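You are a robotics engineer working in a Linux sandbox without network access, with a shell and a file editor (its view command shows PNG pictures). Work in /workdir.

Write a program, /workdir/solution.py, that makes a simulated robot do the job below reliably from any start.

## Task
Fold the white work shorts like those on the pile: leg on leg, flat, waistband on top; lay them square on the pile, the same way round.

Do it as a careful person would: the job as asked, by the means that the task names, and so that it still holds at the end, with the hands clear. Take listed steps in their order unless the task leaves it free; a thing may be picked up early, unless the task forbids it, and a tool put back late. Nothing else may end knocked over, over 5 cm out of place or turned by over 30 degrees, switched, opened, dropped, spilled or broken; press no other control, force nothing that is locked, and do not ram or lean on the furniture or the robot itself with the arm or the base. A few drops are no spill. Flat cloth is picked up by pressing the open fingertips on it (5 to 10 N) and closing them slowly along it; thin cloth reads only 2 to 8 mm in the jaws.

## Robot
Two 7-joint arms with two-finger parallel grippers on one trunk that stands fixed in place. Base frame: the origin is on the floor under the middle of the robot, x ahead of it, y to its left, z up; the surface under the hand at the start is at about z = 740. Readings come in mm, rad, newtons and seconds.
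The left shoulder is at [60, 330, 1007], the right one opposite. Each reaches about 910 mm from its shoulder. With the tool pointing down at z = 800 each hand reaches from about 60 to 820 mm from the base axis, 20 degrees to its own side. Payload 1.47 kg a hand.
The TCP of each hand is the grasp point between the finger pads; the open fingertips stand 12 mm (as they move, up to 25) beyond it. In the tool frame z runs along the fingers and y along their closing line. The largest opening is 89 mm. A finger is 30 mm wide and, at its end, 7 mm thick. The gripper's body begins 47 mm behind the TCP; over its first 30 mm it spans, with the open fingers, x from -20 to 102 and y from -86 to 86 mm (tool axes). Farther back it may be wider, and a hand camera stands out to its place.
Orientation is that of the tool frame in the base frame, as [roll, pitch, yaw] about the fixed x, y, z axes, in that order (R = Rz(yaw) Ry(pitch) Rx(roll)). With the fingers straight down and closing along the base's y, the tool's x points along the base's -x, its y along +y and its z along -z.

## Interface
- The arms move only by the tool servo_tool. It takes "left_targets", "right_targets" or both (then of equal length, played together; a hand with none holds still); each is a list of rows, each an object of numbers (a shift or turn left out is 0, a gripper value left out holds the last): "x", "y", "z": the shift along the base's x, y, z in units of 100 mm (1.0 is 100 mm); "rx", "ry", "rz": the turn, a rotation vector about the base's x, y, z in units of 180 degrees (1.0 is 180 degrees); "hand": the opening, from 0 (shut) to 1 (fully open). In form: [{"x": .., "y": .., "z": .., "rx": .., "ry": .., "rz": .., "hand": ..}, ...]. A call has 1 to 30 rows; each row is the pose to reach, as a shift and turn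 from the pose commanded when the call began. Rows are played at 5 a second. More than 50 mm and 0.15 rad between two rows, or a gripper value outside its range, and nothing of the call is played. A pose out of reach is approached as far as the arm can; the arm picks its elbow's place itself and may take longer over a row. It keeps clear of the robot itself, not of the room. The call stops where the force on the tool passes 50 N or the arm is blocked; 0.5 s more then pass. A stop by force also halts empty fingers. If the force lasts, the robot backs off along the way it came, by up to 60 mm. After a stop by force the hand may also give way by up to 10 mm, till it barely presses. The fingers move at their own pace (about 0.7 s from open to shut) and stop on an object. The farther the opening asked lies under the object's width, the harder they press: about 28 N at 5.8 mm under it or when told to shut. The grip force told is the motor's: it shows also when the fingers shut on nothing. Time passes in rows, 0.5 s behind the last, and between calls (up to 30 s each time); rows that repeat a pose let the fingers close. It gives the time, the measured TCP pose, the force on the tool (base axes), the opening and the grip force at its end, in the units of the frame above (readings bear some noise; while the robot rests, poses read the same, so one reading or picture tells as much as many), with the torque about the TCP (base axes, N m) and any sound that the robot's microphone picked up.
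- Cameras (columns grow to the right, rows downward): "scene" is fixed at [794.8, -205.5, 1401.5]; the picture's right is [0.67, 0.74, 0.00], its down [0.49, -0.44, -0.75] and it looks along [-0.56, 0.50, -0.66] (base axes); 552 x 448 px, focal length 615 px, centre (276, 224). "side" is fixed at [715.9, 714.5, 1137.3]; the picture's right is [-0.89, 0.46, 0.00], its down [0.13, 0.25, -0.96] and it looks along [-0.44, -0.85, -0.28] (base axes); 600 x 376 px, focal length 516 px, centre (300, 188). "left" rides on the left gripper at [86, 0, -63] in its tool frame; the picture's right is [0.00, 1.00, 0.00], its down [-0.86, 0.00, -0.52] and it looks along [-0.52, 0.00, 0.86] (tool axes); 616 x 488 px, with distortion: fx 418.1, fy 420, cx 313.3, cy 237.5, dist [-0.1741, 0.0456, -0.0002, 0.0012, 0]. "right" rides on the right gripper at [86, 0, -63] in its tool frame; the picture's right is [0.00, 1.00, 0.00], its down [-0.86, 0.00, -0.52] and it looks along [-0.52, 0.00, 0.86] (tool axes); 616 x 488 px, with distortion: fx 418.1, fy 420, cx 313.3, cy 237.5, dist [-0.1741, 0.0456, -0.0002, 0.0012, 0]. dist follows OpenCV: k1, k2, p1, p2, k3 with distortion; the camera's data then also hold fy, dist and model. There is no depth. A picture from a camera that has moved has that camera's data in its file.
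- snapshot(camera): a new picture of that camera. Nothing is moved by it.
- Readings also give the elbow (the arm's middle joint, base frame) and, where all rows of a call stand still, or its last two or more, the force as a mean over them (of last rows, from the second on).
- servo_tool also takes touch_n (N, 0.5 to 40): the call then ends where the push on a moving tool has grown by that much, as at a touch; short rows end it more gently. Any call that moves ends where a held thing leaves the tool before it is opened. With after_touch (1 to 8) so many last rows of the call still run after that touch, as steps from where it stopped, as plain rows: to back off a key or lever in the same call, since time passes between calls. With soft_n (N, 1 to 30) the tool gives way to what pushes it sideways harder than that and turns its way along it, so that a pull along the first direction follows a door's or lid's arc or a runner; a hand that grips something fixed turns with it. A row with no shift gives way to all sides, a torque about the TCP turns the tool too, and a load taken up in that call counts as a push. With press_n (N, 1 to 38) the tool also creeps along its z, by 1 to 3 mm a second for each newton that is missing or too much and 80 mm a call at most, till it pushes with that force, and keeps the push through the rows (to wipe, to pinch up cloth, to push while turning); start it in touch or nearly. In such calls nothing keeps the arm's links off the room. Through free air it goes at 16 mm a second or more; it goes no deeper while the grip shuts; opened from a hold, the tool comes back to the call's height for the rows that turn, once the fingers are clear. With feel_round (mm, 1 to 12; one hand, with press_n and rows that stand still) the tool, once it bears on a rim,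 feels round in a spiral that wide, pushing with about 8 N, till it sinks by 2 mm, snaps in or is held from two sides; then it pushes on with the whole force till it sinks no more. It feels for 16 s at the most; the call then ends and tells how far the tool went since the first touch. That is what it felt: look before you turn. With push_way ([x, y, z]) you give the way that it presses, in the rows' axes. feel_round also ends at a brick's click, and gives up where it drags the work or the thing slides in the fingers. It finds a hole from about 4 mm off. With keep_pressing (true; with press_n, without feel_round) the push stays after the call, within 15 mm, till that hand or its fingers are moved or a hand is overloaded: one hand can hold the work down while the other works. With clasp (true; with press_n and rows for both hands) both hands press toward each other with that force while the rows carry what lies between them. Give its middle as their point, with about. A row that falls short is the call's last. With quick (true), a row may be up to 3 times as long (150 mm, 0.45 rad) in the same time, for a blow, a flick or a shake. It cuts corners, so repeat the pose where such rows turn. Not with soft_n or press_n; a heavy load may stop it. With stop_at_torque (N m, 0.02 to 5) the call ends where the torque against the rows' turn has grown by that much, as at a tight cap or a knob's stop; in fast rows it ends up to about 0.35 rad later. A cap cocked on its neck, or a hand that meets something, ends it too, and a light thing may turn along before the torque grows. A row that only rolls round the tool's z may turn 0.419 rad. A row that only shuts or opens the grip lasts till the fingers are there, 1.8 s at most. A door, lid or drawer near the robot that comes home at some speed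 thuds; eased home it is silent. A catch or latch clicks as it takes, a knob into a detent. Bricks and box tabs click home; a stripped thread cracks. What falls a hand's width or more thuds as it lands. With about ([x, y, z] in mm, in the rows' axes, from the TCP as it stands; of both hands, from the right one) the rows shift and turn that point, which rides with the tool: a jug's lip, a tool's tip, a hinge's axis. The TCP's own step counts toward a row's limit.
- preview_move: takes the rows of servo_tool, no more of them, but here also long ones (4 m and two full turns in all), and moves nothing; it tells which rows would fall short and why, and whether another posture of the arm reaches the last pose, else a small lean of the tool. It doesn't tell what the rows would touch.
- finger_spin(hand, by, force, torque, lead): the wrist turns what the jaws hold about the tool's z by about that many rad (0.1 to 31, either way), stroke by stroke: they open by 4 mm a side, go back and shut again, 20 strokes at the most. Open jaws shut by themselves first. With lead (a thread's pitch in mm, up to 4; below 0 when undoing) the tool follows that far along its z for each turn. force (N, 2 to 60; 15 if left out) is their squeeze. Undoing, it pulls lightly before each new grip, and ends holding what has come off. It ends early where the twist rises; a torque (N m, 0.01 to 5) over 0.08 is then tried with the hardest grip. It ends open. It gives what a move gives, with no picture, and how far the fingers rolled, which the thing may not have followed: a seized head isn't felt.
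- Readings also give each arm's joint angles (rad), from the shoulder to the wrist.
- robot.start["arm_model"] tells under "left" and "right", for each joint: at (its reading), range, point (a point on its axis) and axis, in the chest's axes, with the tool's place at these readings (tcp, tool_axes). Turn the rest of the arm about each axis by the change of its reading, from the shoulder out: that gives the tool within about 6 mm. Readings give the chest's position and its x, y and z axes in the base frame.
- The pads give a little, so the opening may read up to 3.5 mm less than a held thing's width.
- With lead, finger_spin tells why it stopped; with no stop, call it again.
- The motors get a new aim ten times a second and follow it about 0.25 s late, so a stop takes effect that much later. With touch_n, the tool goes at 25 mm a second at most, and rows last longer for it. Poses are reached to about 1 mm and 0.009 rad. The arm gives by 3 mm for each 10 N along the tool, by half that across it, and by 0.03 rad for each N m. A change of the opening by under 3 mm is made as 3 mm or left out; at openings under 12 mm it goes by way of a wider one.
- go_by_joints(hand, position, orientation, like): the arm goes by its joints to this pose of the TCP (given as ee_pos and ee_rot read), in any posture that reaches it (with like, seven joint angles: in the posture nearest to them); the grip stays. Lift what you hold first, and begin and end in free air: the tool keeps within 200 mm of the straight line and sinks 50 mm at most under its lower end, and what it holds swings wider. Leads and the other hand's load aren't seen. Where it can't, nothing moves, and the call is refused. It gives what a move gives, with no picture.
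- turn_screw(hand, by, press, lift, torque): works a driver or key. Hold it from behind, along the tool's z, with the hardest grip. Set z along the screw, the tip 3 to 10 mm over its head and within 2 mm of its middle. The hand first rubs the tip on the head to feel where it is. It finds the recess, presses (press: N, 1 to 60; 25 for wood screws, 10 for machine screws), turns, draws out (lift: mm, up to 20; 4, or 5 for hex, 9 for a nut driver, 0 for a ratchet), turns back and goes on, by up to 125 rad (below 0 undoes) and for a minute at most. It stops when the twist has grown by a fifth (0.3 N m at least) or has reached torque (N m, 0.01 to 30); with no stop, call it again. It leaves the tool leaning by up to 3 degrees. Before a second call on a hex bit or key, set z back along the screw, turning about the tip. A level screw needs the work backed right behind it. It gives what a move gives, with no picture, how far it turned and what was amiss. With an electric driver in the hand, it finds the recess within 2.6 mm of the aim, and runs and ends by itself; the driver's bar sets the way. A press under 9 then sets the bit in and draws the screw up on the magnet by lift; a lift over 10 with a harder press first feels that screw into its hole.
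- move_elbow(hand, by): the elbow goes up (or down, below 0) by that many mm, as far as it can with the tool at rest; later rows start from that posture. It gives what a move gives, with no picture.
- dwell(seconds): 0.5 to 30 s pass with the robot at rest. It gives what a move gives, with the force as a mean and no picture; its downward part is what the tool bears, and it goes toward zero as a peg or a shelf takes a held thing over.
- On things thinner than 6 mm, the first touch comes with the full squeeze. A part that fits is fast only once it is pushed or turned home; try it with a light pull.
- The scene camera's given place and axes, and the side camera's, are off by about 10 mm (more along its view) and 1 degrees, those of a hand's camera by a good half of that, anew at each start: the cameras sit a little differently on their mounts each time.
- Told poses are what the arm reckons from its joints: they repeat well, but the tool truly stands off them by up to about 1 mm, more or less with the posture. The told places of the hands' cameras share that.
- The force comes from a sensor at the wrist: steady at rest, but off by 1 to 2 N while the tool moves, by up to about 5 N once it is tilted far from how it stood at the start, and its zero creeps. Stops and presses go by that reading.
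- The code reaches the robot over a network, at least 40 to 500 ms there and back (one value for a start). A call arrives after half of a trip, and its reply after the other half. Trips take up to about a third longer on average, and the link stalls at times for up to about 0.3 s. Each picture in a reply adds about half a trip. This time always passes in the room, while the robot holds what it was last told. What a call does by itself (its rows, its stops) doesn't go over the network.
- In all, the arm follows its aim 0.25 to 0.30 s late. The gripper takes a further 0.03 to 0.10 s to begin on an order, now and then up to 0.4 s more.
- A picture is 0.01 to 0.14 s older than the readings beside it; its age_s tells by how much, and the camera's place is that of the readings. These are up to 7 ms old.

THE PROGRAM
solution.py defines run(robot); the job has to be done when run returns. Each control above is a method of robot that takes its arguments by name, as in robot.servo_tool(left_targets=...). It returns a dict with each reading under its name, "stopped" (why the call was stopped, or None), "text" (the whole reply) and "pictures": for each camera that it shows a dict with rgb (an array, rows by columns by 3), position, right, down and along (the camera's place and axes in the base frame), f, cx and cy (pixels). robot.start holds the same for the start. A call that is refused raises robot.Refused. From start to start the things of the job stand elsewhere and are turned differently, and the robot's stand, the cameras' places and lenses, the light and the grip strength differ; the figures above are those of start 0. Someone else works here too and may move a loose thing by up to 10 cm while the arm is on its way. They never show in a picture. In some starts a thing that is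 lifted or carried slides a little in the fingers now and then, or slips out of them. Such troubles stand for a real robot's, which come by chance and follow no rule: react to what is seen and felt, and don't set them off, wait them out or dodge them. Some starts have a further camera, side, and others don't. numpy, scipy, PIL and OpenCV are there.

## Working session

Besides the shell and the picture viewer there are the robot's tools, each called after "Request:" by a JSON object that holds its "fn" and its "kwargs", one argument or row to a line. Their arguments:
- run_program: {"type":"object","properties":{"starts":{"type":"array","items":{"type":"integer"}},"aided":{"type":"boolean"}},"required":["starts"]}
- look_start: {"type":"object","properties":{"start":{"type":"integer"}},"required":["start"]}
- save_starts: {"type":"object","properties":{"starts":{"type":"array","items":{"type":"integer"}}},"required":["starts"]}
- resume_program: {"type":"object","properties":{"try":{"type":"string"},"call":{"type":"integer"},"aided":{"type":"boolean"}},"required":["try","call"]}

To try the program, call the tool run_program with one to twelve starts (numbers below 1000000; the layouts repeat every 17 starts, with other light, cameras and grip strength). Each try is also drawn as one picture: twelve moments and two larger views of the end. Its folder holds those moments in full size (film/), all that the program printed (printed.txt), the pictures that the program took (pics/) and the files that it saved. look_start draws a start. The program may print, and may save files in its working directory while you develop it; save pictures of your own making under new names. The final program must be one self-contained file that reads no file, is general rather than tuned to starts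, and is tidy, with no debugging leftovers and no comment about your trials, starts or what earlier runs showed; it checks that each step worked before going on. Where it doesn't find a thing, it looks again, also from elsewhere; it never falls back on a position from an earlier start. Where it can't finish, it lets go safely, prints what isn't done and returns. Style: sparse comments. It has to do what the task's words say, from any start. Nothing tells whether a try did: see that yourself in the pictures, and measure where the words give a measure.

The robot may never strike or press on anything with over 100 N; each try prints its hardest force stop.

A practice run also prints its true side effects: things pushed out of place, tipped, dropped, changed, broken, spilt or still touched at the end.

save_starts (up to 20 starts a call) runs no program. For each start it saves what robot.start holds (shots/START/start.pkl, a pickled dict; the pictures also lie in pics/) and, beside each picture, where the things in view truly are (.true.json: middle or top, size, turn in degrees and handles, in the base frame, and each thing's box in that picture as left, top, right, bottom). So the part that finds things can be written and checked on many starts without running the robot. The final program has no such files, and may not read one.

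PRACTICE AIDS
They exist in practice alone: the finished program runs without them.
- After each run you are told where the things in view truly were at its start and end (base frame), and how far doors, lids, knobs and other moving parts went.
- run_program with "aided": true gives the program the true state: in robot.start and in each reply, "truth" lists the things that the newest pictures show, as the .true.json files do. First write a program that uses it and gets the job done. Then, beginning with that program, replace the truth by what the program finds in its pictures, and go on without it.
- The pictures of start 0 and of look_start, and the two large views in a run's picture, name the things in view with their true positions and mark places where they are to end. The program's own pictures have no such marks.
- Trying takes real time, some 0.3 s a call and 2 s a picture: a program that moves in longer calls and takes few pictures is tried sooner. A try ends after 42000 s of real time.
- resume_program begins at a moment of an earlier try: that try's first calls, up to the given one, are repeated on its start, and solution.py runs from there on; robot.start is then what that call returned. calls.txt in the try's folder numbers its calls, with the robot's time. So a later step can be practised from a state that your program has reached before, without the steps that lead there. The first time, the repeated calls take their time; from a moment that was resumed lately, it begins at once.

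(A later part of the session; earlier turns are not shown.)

```bash
cd /workdir && wc -l main.py devtail.py && cat main.py
```

```text
  839 main.py
   75 devtail.py
  914 total
"""Spreads the work shorts, folds them leg on leg and lays them, folded across, on the pile."""
from types import SimpleNamespace

import cv2
import numpy as np
from scipy.ndimage import gaussian_filter1d, grey_closing, map_coordinates, maximum_filter1d
from scipy.optimize import least_squares, minimize
from scipy.spatial.transform import Rotation as Rot

HANDS = ('left', 'right')
SIDE = {'left': 1, 'right': -1}
SHOULDER = {h: np.array([60., 330. * SIDE[h]]) for h in HANDS}
TABLE, TABLE_DEPTH, PILE_TOP = 740., 640., 772.
TIP = 22.  # shut fingertips beyond the TCP
CAMERA = np.array([86., 0., -63.])
GRIPPER = np.array([[x, y, z] for x in (-20, 102) for y in (-86, 86) for z in (-47, -77)]
                   + [[x, y, -200] for x in (-65, 65) for y in (-65, 65)], float)
FINGERS_IN_VIEW = [np.array([[0, 300], [150, 300], [200, 345], [200, 488], [0, 488]]),
                   np.array([[616, 300], [470, 300], [420, 345], [420, 488], [616, 488]])]
# Outline of a folded pair, as (toward the waistband, toward the middle fold).
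FOLDED = np.array([[135, 154], [133, -36], [95, -36], [65, -54], [65, -130], [52, -130],
                   [52, -147], [-103, -134], [-132, -119], [-131, 154]], float)
FOLD_LENGTH = 254.
# The fingertips' way while laying (distance from where they end, height over the pile), and that end on the pile.
LAY = [(FOLD_LENGTH + 5, 290), (FOLD_LENGTH - 5, 245), (186, 191), (118, 132), (50, 67), (0, 20)]
LAY_END = np.array([-102., 134.])
ATTEMPTS = 3
NIP = (.25, .4, .6)


class Trouble(Exception):
    """A step did not work."""


def norm(v):
    return np.linalg.norm(v, axis=-1)


def unit(v):
    return np.asarray(v, float) / max(norm(v), 1e-9)


def vec(a):
    return np.array([np.cos(a), np.sin(a)])


def ang(v):
    return np.arctan2(v[1], v[0])


def left_of(v):
    return np.array([-v[1], v[0]])


def wrap(a, period=2 * np.pi):
    return (a + period / 2) % period - period / 2


def axes(a):
    return np.array([vec(a), left_of(vec(a))])


# A pose is [x, y, z, yaw, lean x, lean y]; without lean the fingers point straight down.

def pose(xy, z, yaw, lean=(0, 0)):
    return np.array([xy[0], xy[1], z, yaw, lean[0], lean[1]], float)


def orient(p):
    return Rot.from_rotvec([p[5], -p[4], 0]) * Rot.from_euler('xz', [np.pi, p[3]])


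def bearing(h, xy):
    return ang(xy[:2] - SHOULDER[h])


def span(h, p):
    """Shoulder to wrist; the arm is straight at 650."""
    z = orient(p).apply([0, 0, 1])
    d = p[:3] - 247 * z - np.r_[SHOULDER[h], 1007]
    return np.hypot(d @ z, norm(d - (d @ z) * z) - 76)


def hold(h, xy, z, yaw, lean=(0, 0), limit=628):
    """The pose that has the fingertips here, leaning as much as the reach asks."""
    p, out = pose(xy, z, yaw, lean), vec(bearing(h, xy))
    while True:
        p[:3] = np.r_[xy, z] - TIP * orient(p).apply([0, 0, 1])
        if span(h, p) < limit or p[4:] @ out > 1.0 + .3 * min(1, (z - TABLE) / 300):
            break
        p[4:] += .03 * out
    p[2] = max(p[2], TABLE + 12 - orient(p).apply(GRIPPER)[:, 2].min())
    return p


def jaws(h, xy, along, yaw=None):
    """The pose for a pinch that closes along a line, with both fingertips down."""
    yaw = bearing(h, xy) if yaw is None else yaw
    p = pose(xy, TABLE + 28, yaw + wrap(ang(along) + np.pi / 2 - yaw, np.pi))
    out = vec(p[3]) * np.sign(vec(p[3]) @ vec(bearing(h, xy)))
    while span(h, p) > 635 and norm(p[4:]) < .75:
        p[4:] += .03 * out
        p[:2] = xy - 25 * p[4:]
    return p


def eye(h, xy, height, yaw):
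    """The pose that shows this point in the part of the picture that the fingers leave free."""
    out = vec(bearing(h, xy))
    for back in range(0, 500, 15):
        p = pose(xy, 0, yaw, .36 * vec(yaw) + np.arctan2(back, height) * out)
        p[:3] = np.r_[xy - back * out, TABLE + height] - orient(p).apply(CAMERA)
        if span(h, p) < 625:
            break
    return p


def parked(h):
    return pose([370, 450 * SIDE[h]], 1150, 0, (.5, 0))


class View:
    """A picture from a hand's camera."""

    def __init__(self, data, mount=np.zeros(6)):
        self.data = data
        told = np.c_[data['right'], data['down'], data['along']]
        self.place = data['position'] + told @ mount[:3]
        self.axes = told @ Rot.from_rotvec(mount[3:] / 500).as_matrix()
        self.lens = np.array([[data['f'], 0, data['cx']], [0, data['fy'], data['cy']], [0, 0, 1]])

    def pixels(self, xy, z):
        q = (np.concatenate([xy, np.full_like(xy[..., :1], z)], -1) - self.place) @ self.axes
        x, y = np.moveaxis(q[..., :2] / np.maximum(q[..., 2:], 1), -1, 0)
        k1, k2, p1, p2, k3 = self.data['dist']
        r = np.minimum(x * x + y * y, 4)
        g = 1 + r * (k1 + r * (k2 + r * k3))
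        n = [x * g + 2 * p1 * x * y + p2 * (r + 2 * x * x), y * g + p1 * (r + 2 * y * y) + 2 * p2 * x * y]
        return np.stack(n, -1) * self.lens.diagonal()[:2] + self.lens[:2, 2]

    def points(self, uv, z):
        n = cv2.undistortPoints(np.asarray(uv, float).reshape(-1, 1, 2), self.lens, np.array(self.data['dist']))
        ray = np.c_[n[:, 0], np.ones(len(n))] @ self.axes.T
        return (self.place + ray * (z - self.place[2]) / np.minimum(ray[:, 2:], -.05))[:, :2]

    def sample(self, image, xy, z):
        uv = self.pixels(xy, z)
        return map_coordinates(image, [uv[..., 1], uv[..., 0]], order=1, output=float)

    def colours(self, blur):
        return np.log(cv2.GaussianBlur(self.data['rgb'].astype(np.float32), (0, 0), blur) + 4)

    def clear(self):
        mask = np.pad(np.ones(np.array(self.data['rgb'].shape[:2]) - 8, np.uint8), 4)
        return cv2.fillPoly(mask, FINGERS_IN_VIEW, 0)

    def cloth(self, edge):
        """Mask of what is white and lies on the brown table."""
        colours = self.colours(.9)
        tint, blue = colours[..., 0] - colours[..., 2], colours[..., 2]
        x = self.points(np.indices(tint.shape)[::-1].transpose(1, 2, 0), TABLE)[:, 0].reshape(tint.shape)
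        table = (x > edge + 6) & (x < edge + TABLE_DEPTH) & (self.clear() > 0)
        wood = table & (tint > .42)
        if wood.sum() < 500:
            return np.zeros(tint.shape, np.uint8)
        pale = table & (tint < np.median(tint[wood]) - .3) & (blue > np.median(blue[wood]) + .3)
        if pale.sum() < 500:
            return np.zeros(tint.shape, np.uint8)
        white = np.median(blue[pale])
        floor = np.where(table, min(np.median(blue[wood]) + .1, white - .9), white - .42)
        mask = (tint < .55 * np.median(tint[pale]) + .45 * np.median(tint[wood])) & (blue > floor)
        mask &= (x > edge - 45) & (x < edge + TABLE_DEPTH) & (cv2.dilate(self.clear(), disk(7)) > 0)
        return cv2.morphologyEx(mask.astype(np.uint8), cv2.MORPH_OPEN, disk(5))

    def specks(self, edge):
        """Pixel places of the table top's light specks."""
        colours = self.colours(.5)
        tint = cv2.medianBlur(np.clip((colours[..., 0] - colours[..., 2]) * 200, 0, 255).astype(np.uint8), 15)
        wood = cv2.erode((tint > 84).astype(np.uint8) & self.clear(), disk(9))
        light = colours[..., 1] + colours[..., 2]
        d = cv2.GaussianBlur(light, (0, 0), 1.1) - cv2.GaussianBlur(light, (0, 0), 4)
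        v, u = np.nonzero((d == cv2.dilate(d, disk(7))) & (d > .2) & (wood > 0))
        v, u = (k[np.argsort(-d[v, u])[:200]] for k in (v, u))
        if not len(u):
            return np.zeros((1, 2))
        before, after = np.c_[d[v, u - 1], d[v - 1, u]], np.c_[d[v, u + 1], d[v + 1, u]]
        uv = np.c_[u, v] + (before - after) / (2 * (before + after - 2 * d[v, u, None]) - 1e-6)
        return uv[self.points(uv, TABLE)[:, 0] > edge + 10]


def disk(n):
    return cv2.getStructuringElement(cv2.MORPH_ELLIPSE, (n, n))


def grid(xs, ys):
    return np.stack(np.meshgrid(xs, ys, indexing='ij'), -1).astype(float)


def table_edge(views):
    xs, steps = np.arange(100, 520, 2.), []
    for view in views:
        red = view.sample(view.colours(1)[..., 0], grid(xs, view.place[1] + np.arange(-120, 120, 4)), TABLE)
        steps.append(np.where(red[:-4] > 0, red[4:] - red[:-4], 0))
    return xs[2 + np.argmax(np.percentile(np.hstack(steps), 30, axis=1))]


def mount_error(pictures, edge):
    """Shift and turn of a camera on its mount that make the table's specks agree between pictures."""
    specks = [View(p).specks(edge) for p in pictures]

    def on_table(mount):
        return [View(p, mount).points(s, TABLE) for p, s in zip(pictures, specks)]

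    def misfit(mount):
        seen = on_table(mount)
        miss = np.concatenate([seen[i][a] - seen[j][b] for i, j, a, b in pairs])
        return np.r_[(miss / np.sqrt(1 + norm(miss)[:, None] * 5 / radius)).ravel(), mount * .15]

    mount = np.zeros(6)
    for radius in (32, 8, 3):
        seen, pairs = on_table(mount), []
        for i in range(len(seen)):
            for j in range(i):
                shift = seen[i][:, None] - seen[j]
                a, b = np.nonzero(norm(shift) < radius)
                like = np.c_[shift[a, b], seen[i][a] * .03]
                votes = (norm(like[:, None] - like) < 3.5).sum(1)
                agreed = votes >= max(4, .6 * votes.max(initial=0) * (radius > 10))
                pairs.append((i, j, a[agreed], b[agreed]))
        if sum(len(p[2]) for p in pairs) < 15:
            return np.zeros(6)
        mount = least_squares(misfit, mount).x
    return mount if np.abs(mount).max() < 35 else np.zeros(6)


def resample(polygon, step):
    closed = np.r_[polygon, polygon[:1]]
    run = np.r_[0, np.cumsum(norm(np.diff(closed, axis=0)))]
    return np.stack([np.interp(np.arange(0, run[-1], step), run, c) for c in closed.T], -1)


def find_pile(view, edge):
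    """Place (x, y, turn) of the folded pairs' outline, and how well it fits, up to 1."""
    signed = cv2.GaussianBlur((view.cloth(edge) * 2. - 1) * view.clear(), (0, 0), 1.5)
    rim = resample(FOLDED, 8)
    inward = np.array([left_of(unit(d)) for d in np.roll(rim, 1, 0) - np.roll(rim, -1, 0)])

    def fit(place, depth):
        inside, outside = (view.sample(signed, place[..., None, :2] + (rim + d * inward) @ turn, PILE_TOP)
                           for d in (depth, -depth) for turn in [axes(place.flat[2])])
        return (inside - outside).mean(-1) / 2

    spots = grid(np.arange(edge + 130, edge + 520, 14), view.place[1] + np.arange(-400, 400, 14)).reshape(-1, 2)
    spots = spots[view.sample(signed, spots, PILE_TOP) > .5]
    if not len(spots):
        return None, 0
    tries = np.array([np.c_[spots, np.full(len(spots), a)] for a in np.arange(-.8, .81, .1)])
    place = tries.reshape(-1, 3)[np.argmax([fit(t, 16) for t in tries])]
    for depth in (10, 4, 1):
        first = place + np.r_[[np.zeros(3)], np.diag([depth, depth, depth / 200])]
        place = minimize(lambda p: -fit(p, depth), place, method='Nelder-Mead', options={'initial_simplex': first}).x
    return place, fit(place, 10)


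def waist_corners(view, outline):
    """Square corners of the outline with the waistband's stitching, as (score, tip, along band, along seam)."""
    n, shade = len(outline), view.colours(.5)[..., 1]
    ahead, behind = np.roll(outline, -14, 0) - outline, np.roll(outline, 14, 0) - outline
    bend = np.arctan2(ahead[:, 0] * behind[:, 1] - ahead[:, 1] * behind[:, 0], (ahead * behind).sum(1)) % (2 * np.pi)
    free = view.sample(view.clear(), outline, TABLE + 8) > .99
    found = []
    for i in np.nonzero(bend < 2.2)[0]:
        if bend[i] > bend[np.arange(i - 12, i + 13) % n].min() or not free[np.arange(i - 25, i + 26) % n].all():
            continue
        a, b = (outline[(i + way * np.arange(40)) % n] for way in (1, -1))
        da, db = (unit(s[13:20].mean(0) - s[4:10].mean(0)) for s in (a, b))
        square = np.exp(-((np.arccos(da @ db) - 1.66) / .3) ** 2)
        if square < .05:
            continue
        tip = a[4:20].mean(0) + da * np.linalg.solve(np.c_[da, -db], b[4:20].mean(0) - a[4:20].mean(0))[0]
        sharp = 1 / (1 + (norm(outline - tip).min() / 2.6) ** 4)
        for seam, band, down in ((a, db, da), (b, da, db)):
            outward = (seam[38] - tip) @ unit(down * (down @ band) - band)
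            straight = np.exp(-(max(outward - 2, 0) / 3) ** 2)
            best = 0
            for slant in (-.3, -.15, 0, .15):
                strip = tip + grid(np.arange(8, 60, .5), np.arange(6, 20)) @ [down, band + slant * down]
                shades = gaussian_filter1d(view.sample(shade, strip, TABLE + 8), 2, axis=1)
                dips = grey_closing(shades, (21, 1)) - shades
                dips = np.minimum(dips, .12) * (maximum_filter1d(dips, 21, axis=0) < .2)
                lines = gaussian_filter1d(np.percentile(dips, 40, axis=1), 5)
                best = max(best, lines[52:80].max() - np.median(lines))
            found.append((np.tanh(best * 40) * square * sharp * straight, (tip + outline[i]) / 2, band, down))
    return sorted(found, key=lambda c: -c[0])


def extreme(outline, near, way, radius=50):
    close = outline[norm(outline - near) < radius]
    if not len(close):
        raise Trouble('a corner of the shorts is not where it was laid')
    return close[np.argmax(close @ way)]


class Arms:
    """Moves, pinches and pictures."""

    def __init__(self, robot):
        self.robot, self.state = robot, robot.start
        self.mount = {h: np.zeros(6) for h in HANDS}

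    def at(self, h):
        place, turn = np.array(self.state[h + '_ee_pos']), Rot.from_euler('xyz', self.state[h + '_ee_rot'])
        z = turn.apply([0, 0, 1])
        lean = np.arccos(np.clip(-z[2], -1, 1)) * unit(z[:2])
        yaw = ang((Rot.from_rotvec([-lean[1], lean[0], 0]) * turn).apply([1, 0, 0]))
        return np.r_[place, bearing(h, place) + wrap(yaw - bearing(h, place)), lean]

    def tip(self, h):
        p = self.at(h)
        return p[:3] + TIP * orient(p).apply([0, 0, 1])

    def holds(self, h):
        return 1.2 < self.state[h + '_width'] < 25

    def move(self, *goals, step=46, opening=None, **options):
        """Through these poses, each {hand: pose}; True if nothing stopped it."""
        now = {h: self.at(h) for goal in goals for h in goal}
        rows = []
        for goal in goals:
            shift = {h: goal.get(h, now[h]) - now[h] for h in now}
            turn = .36 if options.get('quick') else .115
            n = int(max(1 + max(norm(d[:3]) / step, norm(d[3:]) / turn) for d in shift.values()))
            rows += [{h: now[h] + shift[h] * (i + 1) / n for h in now} for i in range(n)]
            now = rows[-1]
        for first in range(0, len(rows), 30):
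            targets = {}
            for h in now:
                start = self.at(h)
                steps = [np.r_[(r[h] - start)[:3] / 100, (orient(r[h]) * orient(start).inv()).as_rotvec() / np.pi]
                         for r in rows[first:first + 30]]
                hand = {} if opening is None else {'hand': opening}
                targets[h + '_targets'] = [dict(zip(('x', 'y', 'z', 'rx', 'ry', 'rz'), s.tolist()), **hand) for s in steps]
< truncated lines 347-567 >
....pile[2]), PILE_TOP
        if self.locate_shorts():
            outline = self.outline([self.arms.look('left', self.shorts, 600)], self.shorts)
            spots = (outline[::20] + np.multiply.outer((.2, .4, .6, 1), outline.mean(0) - outline[::20])).reshape(-1, 2)
            depth = np.array([cv2.pointPolygonTest(outline.astype(np.float32), tuple(s), True) for s in spots])
            spot, surface = spots[np.argmax(np.minimum(depth, 55) + norm(spots - outline.mean(0)) / 20)], TABLE
        across = left_of(vec(bearing('left', spot)))
        for opening in NIP:
            if self.arms.pinch({'left': jaws('left', spot, across)}, opening, surface):
                return self.throw_down()
            self.arms.release({'left': (0, 0)})
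        raise Trouble('the fingers got no cloth')

    def take_second_corner(self, yaw):
        """Trails the shorts so that the far end of the waistband lies free, and takes it."""
        arms, way = self.arms, axes(np.pi / 2 - .5)
        for turn in (-.93, -.45, -1.4):
            self.trail([(300, 0, 1130, 0), (370, -125, 1090, 0), (500, -85, 950, .25), (600, 0, 860, .5)], way, yaw + turn)
            near, grip = self.place_to_hang() + (350, -150) @ way, arms.tip('left')[:2]
            view = arms.look('right', near, 450, alone=False)
            for score, tip, band, seam in waist_corners(view, self.outline([view], near)):
                if score > .05 and 240 < norm(grip - tip) < 390 and band @ unit(grip - tip) > .5 and seam @ left_of(band) > 0:
                    turn = wrap(np.pi / 2 - ang(band))
                    self.take('right', tip + 14 * band + 8 * seam, left_of(band), seam, -np.pi / 2 - turn)
                    return arms.at('right')[3] + turn
            arms.travel({'right': parked('right')})
        raise Trouble('the second corner of the waistband was not found')

    def lay_flat(self, yaws):
        """Hangs the shorts from both waist corners, stretches the waistband and lays them down."""
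        arms, (x, y) = self.arms, self.place_to_spread()

        def both(x, z, half, lean=0):
            return {h: hold(h, np.array([x, y + SIDE[h] * half]), z, yaws[h], (lean, 0), 622) for h in HANDS}

        tips = {h: arms.tip(h)[:2] for h in HANDS}
        middle = (tips['left'] + tips['right']) / 2
        half, near = min(150, norm(tips['left'] - middle)), max(250, x - 520)
        arms.carry({h: hold(h, t + 15 * unit(middle - t), 880, arms.at(h)[3]) for h, t in tips.items()},
                   both(near, 1245, half, .2))
        arms.move(both(near, 1245, 195, .2), step=5, touch_n=5)
        half = (arms.tip('left') - arms.tip('right'))[1] / 2 - 3
        arms.carry(both(near + 45, 1200, half, .1), both(x - 230, 980, half), both(x - 15, 765, half))
        arms.release({h: (1, .3 * SIDE[h]) for h in HANDS})
        return {h: np.array([x, y + SIDE[h] * (half + 10)]) for h in HANDS}

    def overview(self, middle):
        h = 'left' if middle[1] > -60 else 'right'
        return [self.arms.look(h, middle + (x, 0), 560, 0) for x in (110, -130)]

    def measure_flat(self, corners):
        """Corners and axes of the spread shorts, and how much each leg lacks of its width."""
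        middle = (corners['left'] + corners['right']) / 2 - (240, 0)
        outline = self.outline(self.overview(middle), middle + (100, 0))
        waist = {h: extreme(outline, corners[h], (1, SIDE[h])) for h in HANDS}
        frame = axes(ang(waist['left'] - waist['right']) - np.pi / 2)
        flat = SimpleNamespace(waist=waist, frame=frame, top=(waist['left'] + waist['right']) / 2, hem={}, lack={})
        up, across = ((outline - flat.top) @ frame.T).T
        if norm(waist['left'] - waist['right']) < 300 or not 430 < -up.min() < 540:
            raise Trouble('the shorts did not open')
        for h in HANDS:
            out = across * SIDE[h]
            cuts = [np.sort(np.r_[0, out[(np.abs(up - u) < .7) & (out > -8)]]) for u in (-220, -320, -380, -435)]
            widths = [c[-1] - max(c[c < c[-1] - 50], default=0) for c in cuts]
            flat.lack[h] = max(np.subtract((250, 262, 257, 250), widths))
            flat.hem[h] = outline[np.argmax(out - up)]
        return flat

    def smooth_leg(self, h, flat):
        """Pulls a leg out straight by the corner of its hem."""
        arms, far, out = self.arms, flat.frame[0], SIDE[h] * flat.frame[1]
        self.take(h, flat.hem[h] - 4 * out + 17 * far, out, -out)
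        start, to, yaw = arms.tip(h)[:2], flat.top - 441 * far + 290 * out, arms.at(h)[3]
        arms.carry(*[{h: hold(h, start + (to - start) * t, z, yaw)} for t, z in ((.25, 772), (.75, 772), (1, 762))], step=30)
        arms.release({h: out})
        return self.measure_flat(flat.waist)

    def spread(self):
        corner = None
        for _ in range(6):
            corner = corner or self.find_first_corner()
            if not corner:
                self.shake_out()
                continue
            yaws = {'left': self.take_first_corner(*corner)}
            yaws['right'] = self.take_second_corner(yaws['left'])
            flat = self.measure_flat(self.lay_flat(yaws))
            for h in HANDS:
                swung = h == 'right' and (flat.top - flat.hem[h]) @ flat.frame[1] < 275
                if flat.lack[h] > 22 or swung:
                    flat = self.smooth_leg(h, flat)
            if max(flat.lack.values()) < 25:
                return flat
            corner = flat.waist['left'], -flat.frame[1], -flat.frame[0]
        raise Trouble('the shorts did not lie flat')

    def flip(self, h, to, rise, turn=0):
        """Carries the pinched corner over in an arc."""
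        start, yaw = self.arms.tip(h)[:2], self.arms.at(h)[3]
        self.arms.carry(*[{h: hold(h, start + (to - start) * (1 - np.cos(t)) / 2 - (18 * np.sin(t), 0),
                                   765 + rise * np.sin(t), yaw + turn * t / np.pi)}
                          for t in np.linspace(0, np.pi, 7)[1:]])

    def fold_leg_on_leg(self, flat):
        arms, (far, left), waist, middle, hem = self.arms, flat.frame, flat.waist, flat.top, flat.hem['right']
        h = min(HANDS, key=lambda k: max(norm(c - SHOULDER[k]) for c in waist.values()))
        self.take(h, waist['left'] - 2 * left - 14 * far, left, -left)
        self.flip(h, waist['right'] + 32 * left + 9 * far, 130)
        arms.release({h: -left})
        outline = self.outline(self.overview(middle - 240 * far), middle - 200 * far - 80 * left)
        corner = extreme(outline, middle - 280 * far + 230 * left, left, 130)
        self.take(h, corner - 8 * left, left, -left)
        self.flip(h, hem + 18 * far + 9 * left, 165, -np.pi / 4)
        arms.release({h: -.4 * (far + left)})
        return middle - 235 * far - 140 * left

    def measure_half(self, middle):
        """Ends of the line along which the halved shorts are to be folded across."""
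        outline = self.outline(self.overview(middle), middle)
        top, corner = (outline[np.argmax(outline @ way)] for way in ((1, 1.2), (1, -.35)))
        xs = top[0] - np.arange(40, 240, 20)
        slope = np.polyfit(xs, [outline[np.abs(outline[:, 0] - x) < 2, 1].max(initial=-999) for x in xs], 1)
        frame = axes(np.arctan(slope[0]))
        local = (outline - top) @ frame.T
        if not (400 < -local[:, 0].min() < 530 and 240 < np.ptp(local[:, 1]) < 365 and local[:, 1].max() < 55):
            raise Trouble('the legs do not lie on each other')
        seam = outline[local[:, 1] < -200]
        outer = seam[np.argmin(np.abs(norm(seam - corner) - np.hypot(FOLD_LENGTH + 8, 85)))]
        inner = top + (-FOLD_LENGTH, local[np.abs(local[:, 0] + 235) < 15, 1].max()) @ frame
        return inner, outer

    def aside(self, pile, gap):
        """How far to the right of its way to this pile the right hand has to stay for its reach."""
        far, left = axes(pile[2])

        def reaches(s, z, aside):
            xy = pile[:2] + (LAY_END[0] + s) * far + (LAY_END[1] - gap - aside) * left
            return span('right', hold('right', xy, PILE_TOP + z, np.pi / 2, limit=645)) < 646

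        needs = [next((o for o in range(0, 200, 10) if reaches(s, z, o)), 200) for s, z in LAY]
        return np.maximum.accumulate(needs[::-1])[::-1]

    def shove(self, goal):
        """Slides the pile to this place by pushing its side with both open fingertips."""
        arms, way = self.arms, axes(goal[2]) @ (goal - self.pile)[:2]
        side, half, slant = (1, 158, 0) if way[1] < 0 else (-1, 147, -.1)
        contact, out = side * np.array([half * way[0] / way[1], half + 15]), side * axes(goal[2] + slant)[1]
        first, last = (p[:2] + contact @ axes(p[2]) for p in (self.pile, goal))
        start = jaws('left', first + 35 * out, left_of(out), ang(out))
        if side < 0:
            start[4:] = -.25 * out

        def at(xy, z):
            return {'left': np.r_[xy - 12 * start[4:], z, start[3:]]}

        arms.travel({'right': parked('right'), 'left': hold('left', start[:2], TABLE + 140, start[3], start[4:])})
        arms.move(at(first + 35 * out, TABLE + 80), at(first + 35 * out, TABLE + 35), step=30)
        arms.move(at(first + 35 * out, TABLE), step=5, touch_n=4)
        z = arms.at('left')[2] + 4
        pushed = z < TABLE + 38 and arms.move(at(first + 30 * out, z), at(first, z), at(last, z), step=14)
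        here = arms.tip('left')[:2]
        arms.move(at(here + 25 * out, z + 15), at(here + 30 * out, z + 130))
        if not pushed:
            raise Trouble('the pile could not be slid')
        self.pile = goal

    def bring_pile_near(self, gap, clear):
        """Both hands have to reach the pile; where they do not, it is slid nearer for the time being."""
        if (self.aside(self.pile, gap) <= (130, 110, 40, 10, 0, 0)).all():
            return
        places = [self.pile + np.r_[d * vec(self.pile[2] - np.pi / 2 - a), 0] for d in range(40, 400, 20) for a in (0, .15, .3)]
        places = [p for p in places if ((p[:2] + FOLDED @ axes(p[2])).min(0) > (self.edge + 10, clear)).all()]
        if places:
            self.home = self.pile if self.home is None else self.home
            self.shove(min(places, key=lambda p: self.aside(p + (5, 10, 0), gap).sum()))
            self.locate_pile()

    def put_pile_back(self):
        for _ in range(2):
            if self.home is None:
                return
            self.shove(self.home)
            place, fit = find_pile(self.arms.look('left', self.home[:2], 520, self.home[2]), self.edge)
            if fit > .7 and abs((place - self.home)[:2] @ axes(place[2])[1]) > 25:
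                self.pile = place
            else:
                self.home = None
        if self.home is not None:
            raise Trouble('the pile is not back in its place')

    def lay_on_pile(self, inner, outer):
        """Lifts the halved shorts along the cross fold and trails them onto the pile, waistband first."""
        arms, across, (far, left) = self.arms, unit(inner - outer), axes(self.pile[2] - .012)
        offsets = self.aside(self.pile, norm(inner - outer) - 38)
        if offsets[0] > 160 or offsets[-1] > 10:
            raise Trouble('the pile is out of reach')
        if not arms.pinch({'left': jaws('left', inner - 19 * across, left_of(across), 1),
                           'right': jaws('right', outer + 22 * across, left_of(across), 1)}, .75):
            raise Trouble('the fingers got no cloth')
        tips = {h: arms.tip(h)[:2] for h in HANDS}
        gap = norm(tips['left'] - tips['right']) + 3
        yaws = {h: arms.at(h)[3] - ang(across) for h in HANDS}

        def both(xy, z, across):
            return {h: hold(h, xy - across * gap * (h == 'right'), z, yaws[h] + ang(across), limit=645) for h in HANDS}

        ways = [both(self.pile[:2] + (LAY_END + (s, -o)) @ (far, left), PILE_TOP + z, left) for (s, z), o in zip(LAY, offsets)]
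        arms.carry(both(tips['left'], 850, across), both(tips['left'] - 40 * left_of(across), 1085, across))
        arms.carry(ways[0])
        arms.carry(*ways[1:])
        arms.release({h: -.5 * far for h in HANDS}, .4)
        arms.travel({'right': hold('right', np.array([420., 50]), 1000, .8)})

    def pat_down(self):
        """Flattens the cross fold and the corner of the waistband, where they were pinched."""
        arms, frame = self.arms, axes(self.pile[2])
        for spot in ((-108, -95), (-108, 10), (-108, 118), (105, -5)):
            p = jaws('left', self.pile[:2] + spot @ frame, frame[1])
            above = {'left': hold('left', p[:2], PILE_TOP + 90, p[3], p[4:])}
            arms.travel(above, .4)
            arms.move({'left': np.r_[p[:2], PILE_TOP + 75, p[3:]]})
            arms.move({'left': np.r_[p[:2], PILE_TOP + 24, p[3:]]}, step=5, touch_n=10)
            arms.move(above, step=30)

    def overhang(self):
        """How far the shorts stand out over the pile's far, left, near and right edges."""
        view = self.arms.look('left', self.pile[:2], 560, self.pile[2])
        local = (self.outline([view], self.pile[:2], z=PILE_TOP + 18, with_pile=True) - self.pile[:2]) @ axes(self.pile[2]).T
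        return np.r_[local.max(0) - FOLDED.max(0), FOLDED.min(0) - local.min(0)]

    def let_go(self):
        arms = self.arms
        holding = [h for h in HANDS if arms.holds(h)]
        if holding:
            spot, tips = self.place_to_spread() - (200, 0), {h: arms.tip(h) for h in holding}
            shift = spot - np.mean([t[:2] for t in tips.values()], 0)
            if max(t[2] for t in tips.values()) < 900:
                shift *= 0
            arms.move(*[{h: hold(h, t[:2] + shift, z or t[2], arms.at(h)[3]) for h, t in tips.items()} for z in (0, 830)])
        low = [h for h in HANDS if arms.tip(h)[2] < 900 or h in holding]
        if low:
            arms.release({h: (0, 0) for h in low})
        arms.travel({h: parked(h) for h in HANDS})

    def fold(self):
        inner, outer = self.measure_half(self.fold_leg_on_leg(self.spread()))
        self.locate_pile()
        self.bring_pile_near(norm(inner - outer) - 38, inner[1] + 70)
        self.lay_on_pile(inner, outer)
        self.pat_down()
        if self.overhang().max() > 26:
            raise Trouble('the shorts do not lie square on the pile')


def tried(*steps):
    """Runs the steps in turn; returns what went wrong, if anything."""
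    try:
        for step in steps:
            step()
    except Trouble as trouble:
        return str(trouble)


def run(robot):
    job = Job(robot)
    trouble = tried(job.survey) and tried(job.survey)
    if not trouble:
        for attempt in range(ATTEMPTS):
            trouble = tried(job.loosen, job.fold) if attempt else tried(job.fold)
            job.let_go()
            misplaced = tried(job.put_pile_back)
            if misplaced or not trouble:
                trouble = ', and '.join(filter(None, (trouble, misplaced)))
                break
    job.let_go()
    if trouble:
        print(f'Not done: {trouble}.')
```

```bash
cd /workdir && cat devtail.py && cat mk.sh && ls && cat dry2.py && cat dry3.py
```

```text
# ---- development only ----
import builtins, time, zlib, functools, traceback
_LOG = open('log.txt', 'w'); _T0 = time.time(); _STACK = []
def _log(*a): builtins.print(*a, file=_LOG, flush=True)
def _fmt(v):
    if isinstance(v, SimpleNamespace): v = vars(v)
    if isinstance(v, dict): return '{' + ', '.join(f'{k}: {_fmt(x)}' for k, x in v.items()) + '}'
    if isinstance(v, (list, tuple)): return '[' + ', '.join(_fmt(x) for x in v[:6]) + ']'
    if isinstance(v, np.ndarray): return str(np.round(v, 2).tolist()) if v.size < 12 else f'<{v.shape}>'
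    if isinstance(v, (float, np.floating)): return str(round(float(v), 2))
    return str(v) if isinstance(v, (int, str, bool, np.integer, type(None))) else '.'
def _trace(fn, scope=True):
    @functools.wraps(fn)
    def g(*a, **k):
        if scope: _STACK.append(fn.__name__)
        try:
            r = fn(*a, **k); _log('=', fn.__name__, _fmt(r)); return r
        except Trouble as e:
            _log('= TROUBLE', fn.__name__, e); raise
        finally:
            if scope: _STACK.pop()
    return g
for _n, _f in list(vars(Job).items()):
    if callable(_f) and _n not in ('__init__', 'outline', 'outlines', 'pile_outline', 'place_to_spread', 'place_to_hang', 'overview', 'aside'): setattr(Job, _n, _trace(_f))
for _n in ('table_edge', 'mount_error', 'find_pile', 'waist_corners'): globals()[_n] = _trace(globals()[_n], False)
class _Robot:
    def __init__(s, r): s.r = r; s.start = r.start; s.Refused = r.Refused; s.n = 0; s.arms = Arms(r)
    def __getattr__(s, name):
        def call(**k):
            s.n += 1; r = getattr(s.r, name)(**k); tag = _STACK[-1] if _STACK else ''
            if name == 'snapshot':
                t = next((t for t in r.get('truth', []) if t['name'] == 'white work shorts'), None)
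                p = [(t['centre'], t['yaw']) for t in r.get('truth', []) if t['name'].startswith('folded')]
                _log(f"snap {tag} ('{k['camera']}',)", {**({a: t[a] for a in ('own_corners', 'neck', 'lies_open', 'top_z', 'corners')} if t else {}), 'pile': p})
                return r
            s.arms.state = r
            _log(s.n, '/'.join(_STACK[-2:]), name[:5], 't', r['time'], 'real', round(time.time() - _T0), *[
                f"| {h[0]} {np.round(s.arms.at(h)[:3]).astype(int).tolist()} {np.round(s.arms.at(h)[3:], 2).tolist()} F{round(float(norm(np.array(r[h + '_wrist_force']))), 1)} w{r[h + '_width']} q{np.round(r[h + '_joint angles'], 1).tolist()}"
                for h in HANDS if h + '_targets' in k or k.get('hand') == h])
            for l in r['text'].split('\n'):
                if l and not l.startswith(('left_', 'right_', 'time', 'chest', 'left joints', 'right joints', 'stops so')) and 'as much as was asked' not in l: _log('   !', l)
            if tag in SPY and name == 'servo_tool' and len(k.get('left_targets', k.get('right_targets'))) > 3 and not k.get('quick'):
                cam = 'side' if 'side' in s.start['pictures'] else 'scene'
                q = s.r.snapshot(camera=cam); t = next((t for t in q.get('truth', []) if t['name'] == 'white work shorts'), {})
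                _log(f"snap spy_{tag} ('{cam}',)", {a: t.get(a) for a in ('own_corners', 'neck')})
            return r
        return call
SPY = ()
_run = run
def run(robot):
    rng = np.random.default_rng(zlib.crc32(robot.start['pictures']['left']['rgb'].tobytes()))
    for name, values in VARIANTS.items():
        globals()[name] = values[rng.integers(len(values))]; _log('variant', name, globals()[name])
    _log('left', robot.start['left_ee_pos'])
    _run(_Robot(robot))
_PILE = {0:(506,550),1:(517,533),2:(509,604),3:(575,303),4:(447,506),5:(464,398),6:(435,399),7:(596,423),8:(508,662),9:(468,496),10:(517,493),11:(636,322),12:(482,509),13:(614,336),14:(580,460),15:(493,601),16:(535,704)}
_FAULT = [None]
def _inject(name, when):
    fn = getattr(Job, name)
    def g(self, *a, **k):
        r = fn(self, *a, **k)
        if name == 'survey': _FAULT[0] = INJECT.get(min(_PILE, key=lambda i: norm(self.pile[:2] + (3, 1) - _PILE[i]))); _log('variant FAULT', _FAULT[0])
        elif _FAULT[0] == when: _FAULT[0] = None; _log('= INJECTED', when); raise Trouble('injected')
        return r
    setattr(Job, name, g)
_inject('survey', 0); _inject('measure_half', 'half'); _inject('overhang', 'pile')
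_carry = Arms.carry
def _dropping(self, *goals, **k):
    _carry(self, *goals, **k)
    if _STACK and (_FAULT[0], _STACK[-1]) in (('drop', 'lay_on_pile'), ('hang', 'lay_flat')):
        _FAULT[0] = None; _log('= INJECTED drop'); self.grip(['right'], .3); self.grip(['right'], 0)
Arms.carry = _dropping
INJECT = {}
#!/bin/bash
# mk.sh "{variants}" "{faults by layout}" : development build
cat main.py devtail.py > solution.py; echo "VARIANTS = ${1:-dict()}" >> solution.py; echo "INJECT = ${2:-dict()}" >> solution.py
b3.py
cal.py
devtail.py
dry.py
dry2.py
dry3.py
endview.py
ev.py
fin.py
fl.py
frame.py
hf.py
kin.py
ld.py
lib.py
log.txt
main.py
main_009.py
main_010.py
mk.sh
mont.py
off.py
pics
runs
shots
show.py
solution.py
stage.py
start0
t1.py
t2.py
tc.py
tc2.py
tc3.pkl
tc3.py
tc4.py
tools.py
vis.py
import sys, runpy, numpy as np, tools, dry, ld, itertools
for k in map(int,sys.argv[2:]):
    G=runpy.run_path('solution.py'); G=G['run'].__globals__
    R=ld.Run(f'runs/{sys.argv[1]}_start{k}'); P={}
    for t,f,l in R.T: P.setdefault(t,[]).append(f)
    P.setdefault('find_first_corner',P.get('take_first_corner')); P.setdefault('shake_out',P['find_first_corner'])
    last={t:(v[:2] if t in('measure_flat',) else v) for t,v in P.items()}; C={t:itertools.cycle(v) for t,v in last.items()}
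    class D(dry.Dry):
        def snapshot(s,camera):
            if camera in ('side','scene'): return {}
            tag=G['_STACK'][-1]; f=next(C.get(tag,C['locate_pile']))
            if tag=='inspect':
                p=np.array(s.cur['left_ee_pos']); f=min(P[tag],key=lambda f:np.linalg.norm(tools.load(f)['position']-p))
            return {'pictures':{camera:tools.load(f)},'text':'','stopped':None}
    G['run'](D(k%17)); print(''.join(l[:330].rstrip()+'\n' for l in open('log.txt') if l[0] in '=v' and 'waist_c' not in l and 'inspect' not in l and 'None' not in l and 'mount' not in l))
import sys, runpy, numpy as np, tools, stage, dry
from cal import X0
from endview import PILE
for k in map(int,sys.argv[2:]):
    G=runpy.run_path('solution.py'); G=G['run'].__globals__
    class D(dry.Dry):
        def snapshot(s,camera): return {'pictures':{camera:None},'text':'','stopped':None}
    j=G['Job'](G['_Robot'](D(k))); j.edge=X0[k]+4; x,y,a=PILE[k]; j.pile=np.array([x-3,y-1,np.radians(a)]); j.room={8:-189,15:-189,16:-189,0:-289,2:-289,10:-289,12:-289}.get(k,-340)
    j.locate_pile=lambda:None; c=j.place_to_spread(); p0=j.pile.copy(); a0=j.aside(j.pile,245)
    try:
        j.bring_pile_near(245,c[1]+15+70); p1=j.pile.copy()
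        j.lay_on_pile(c+(-260,15),c+(-260,-268)); j.press_fold(); j.put_pile_back()
    except G['Trouble'] as e: print(e)
    print(k,c.round(),a0,'moved',(p1-p0).round(),j.aside(p1,245))
    if sys.argv[1]=='v': print(''.join(l.split(' q[')[0][:200].rstrip()+' '+''.join(l.split('|')[2:]).split(' q[')[0]+'\n' for l in open('log.txt') if 'snap' not in l))
```

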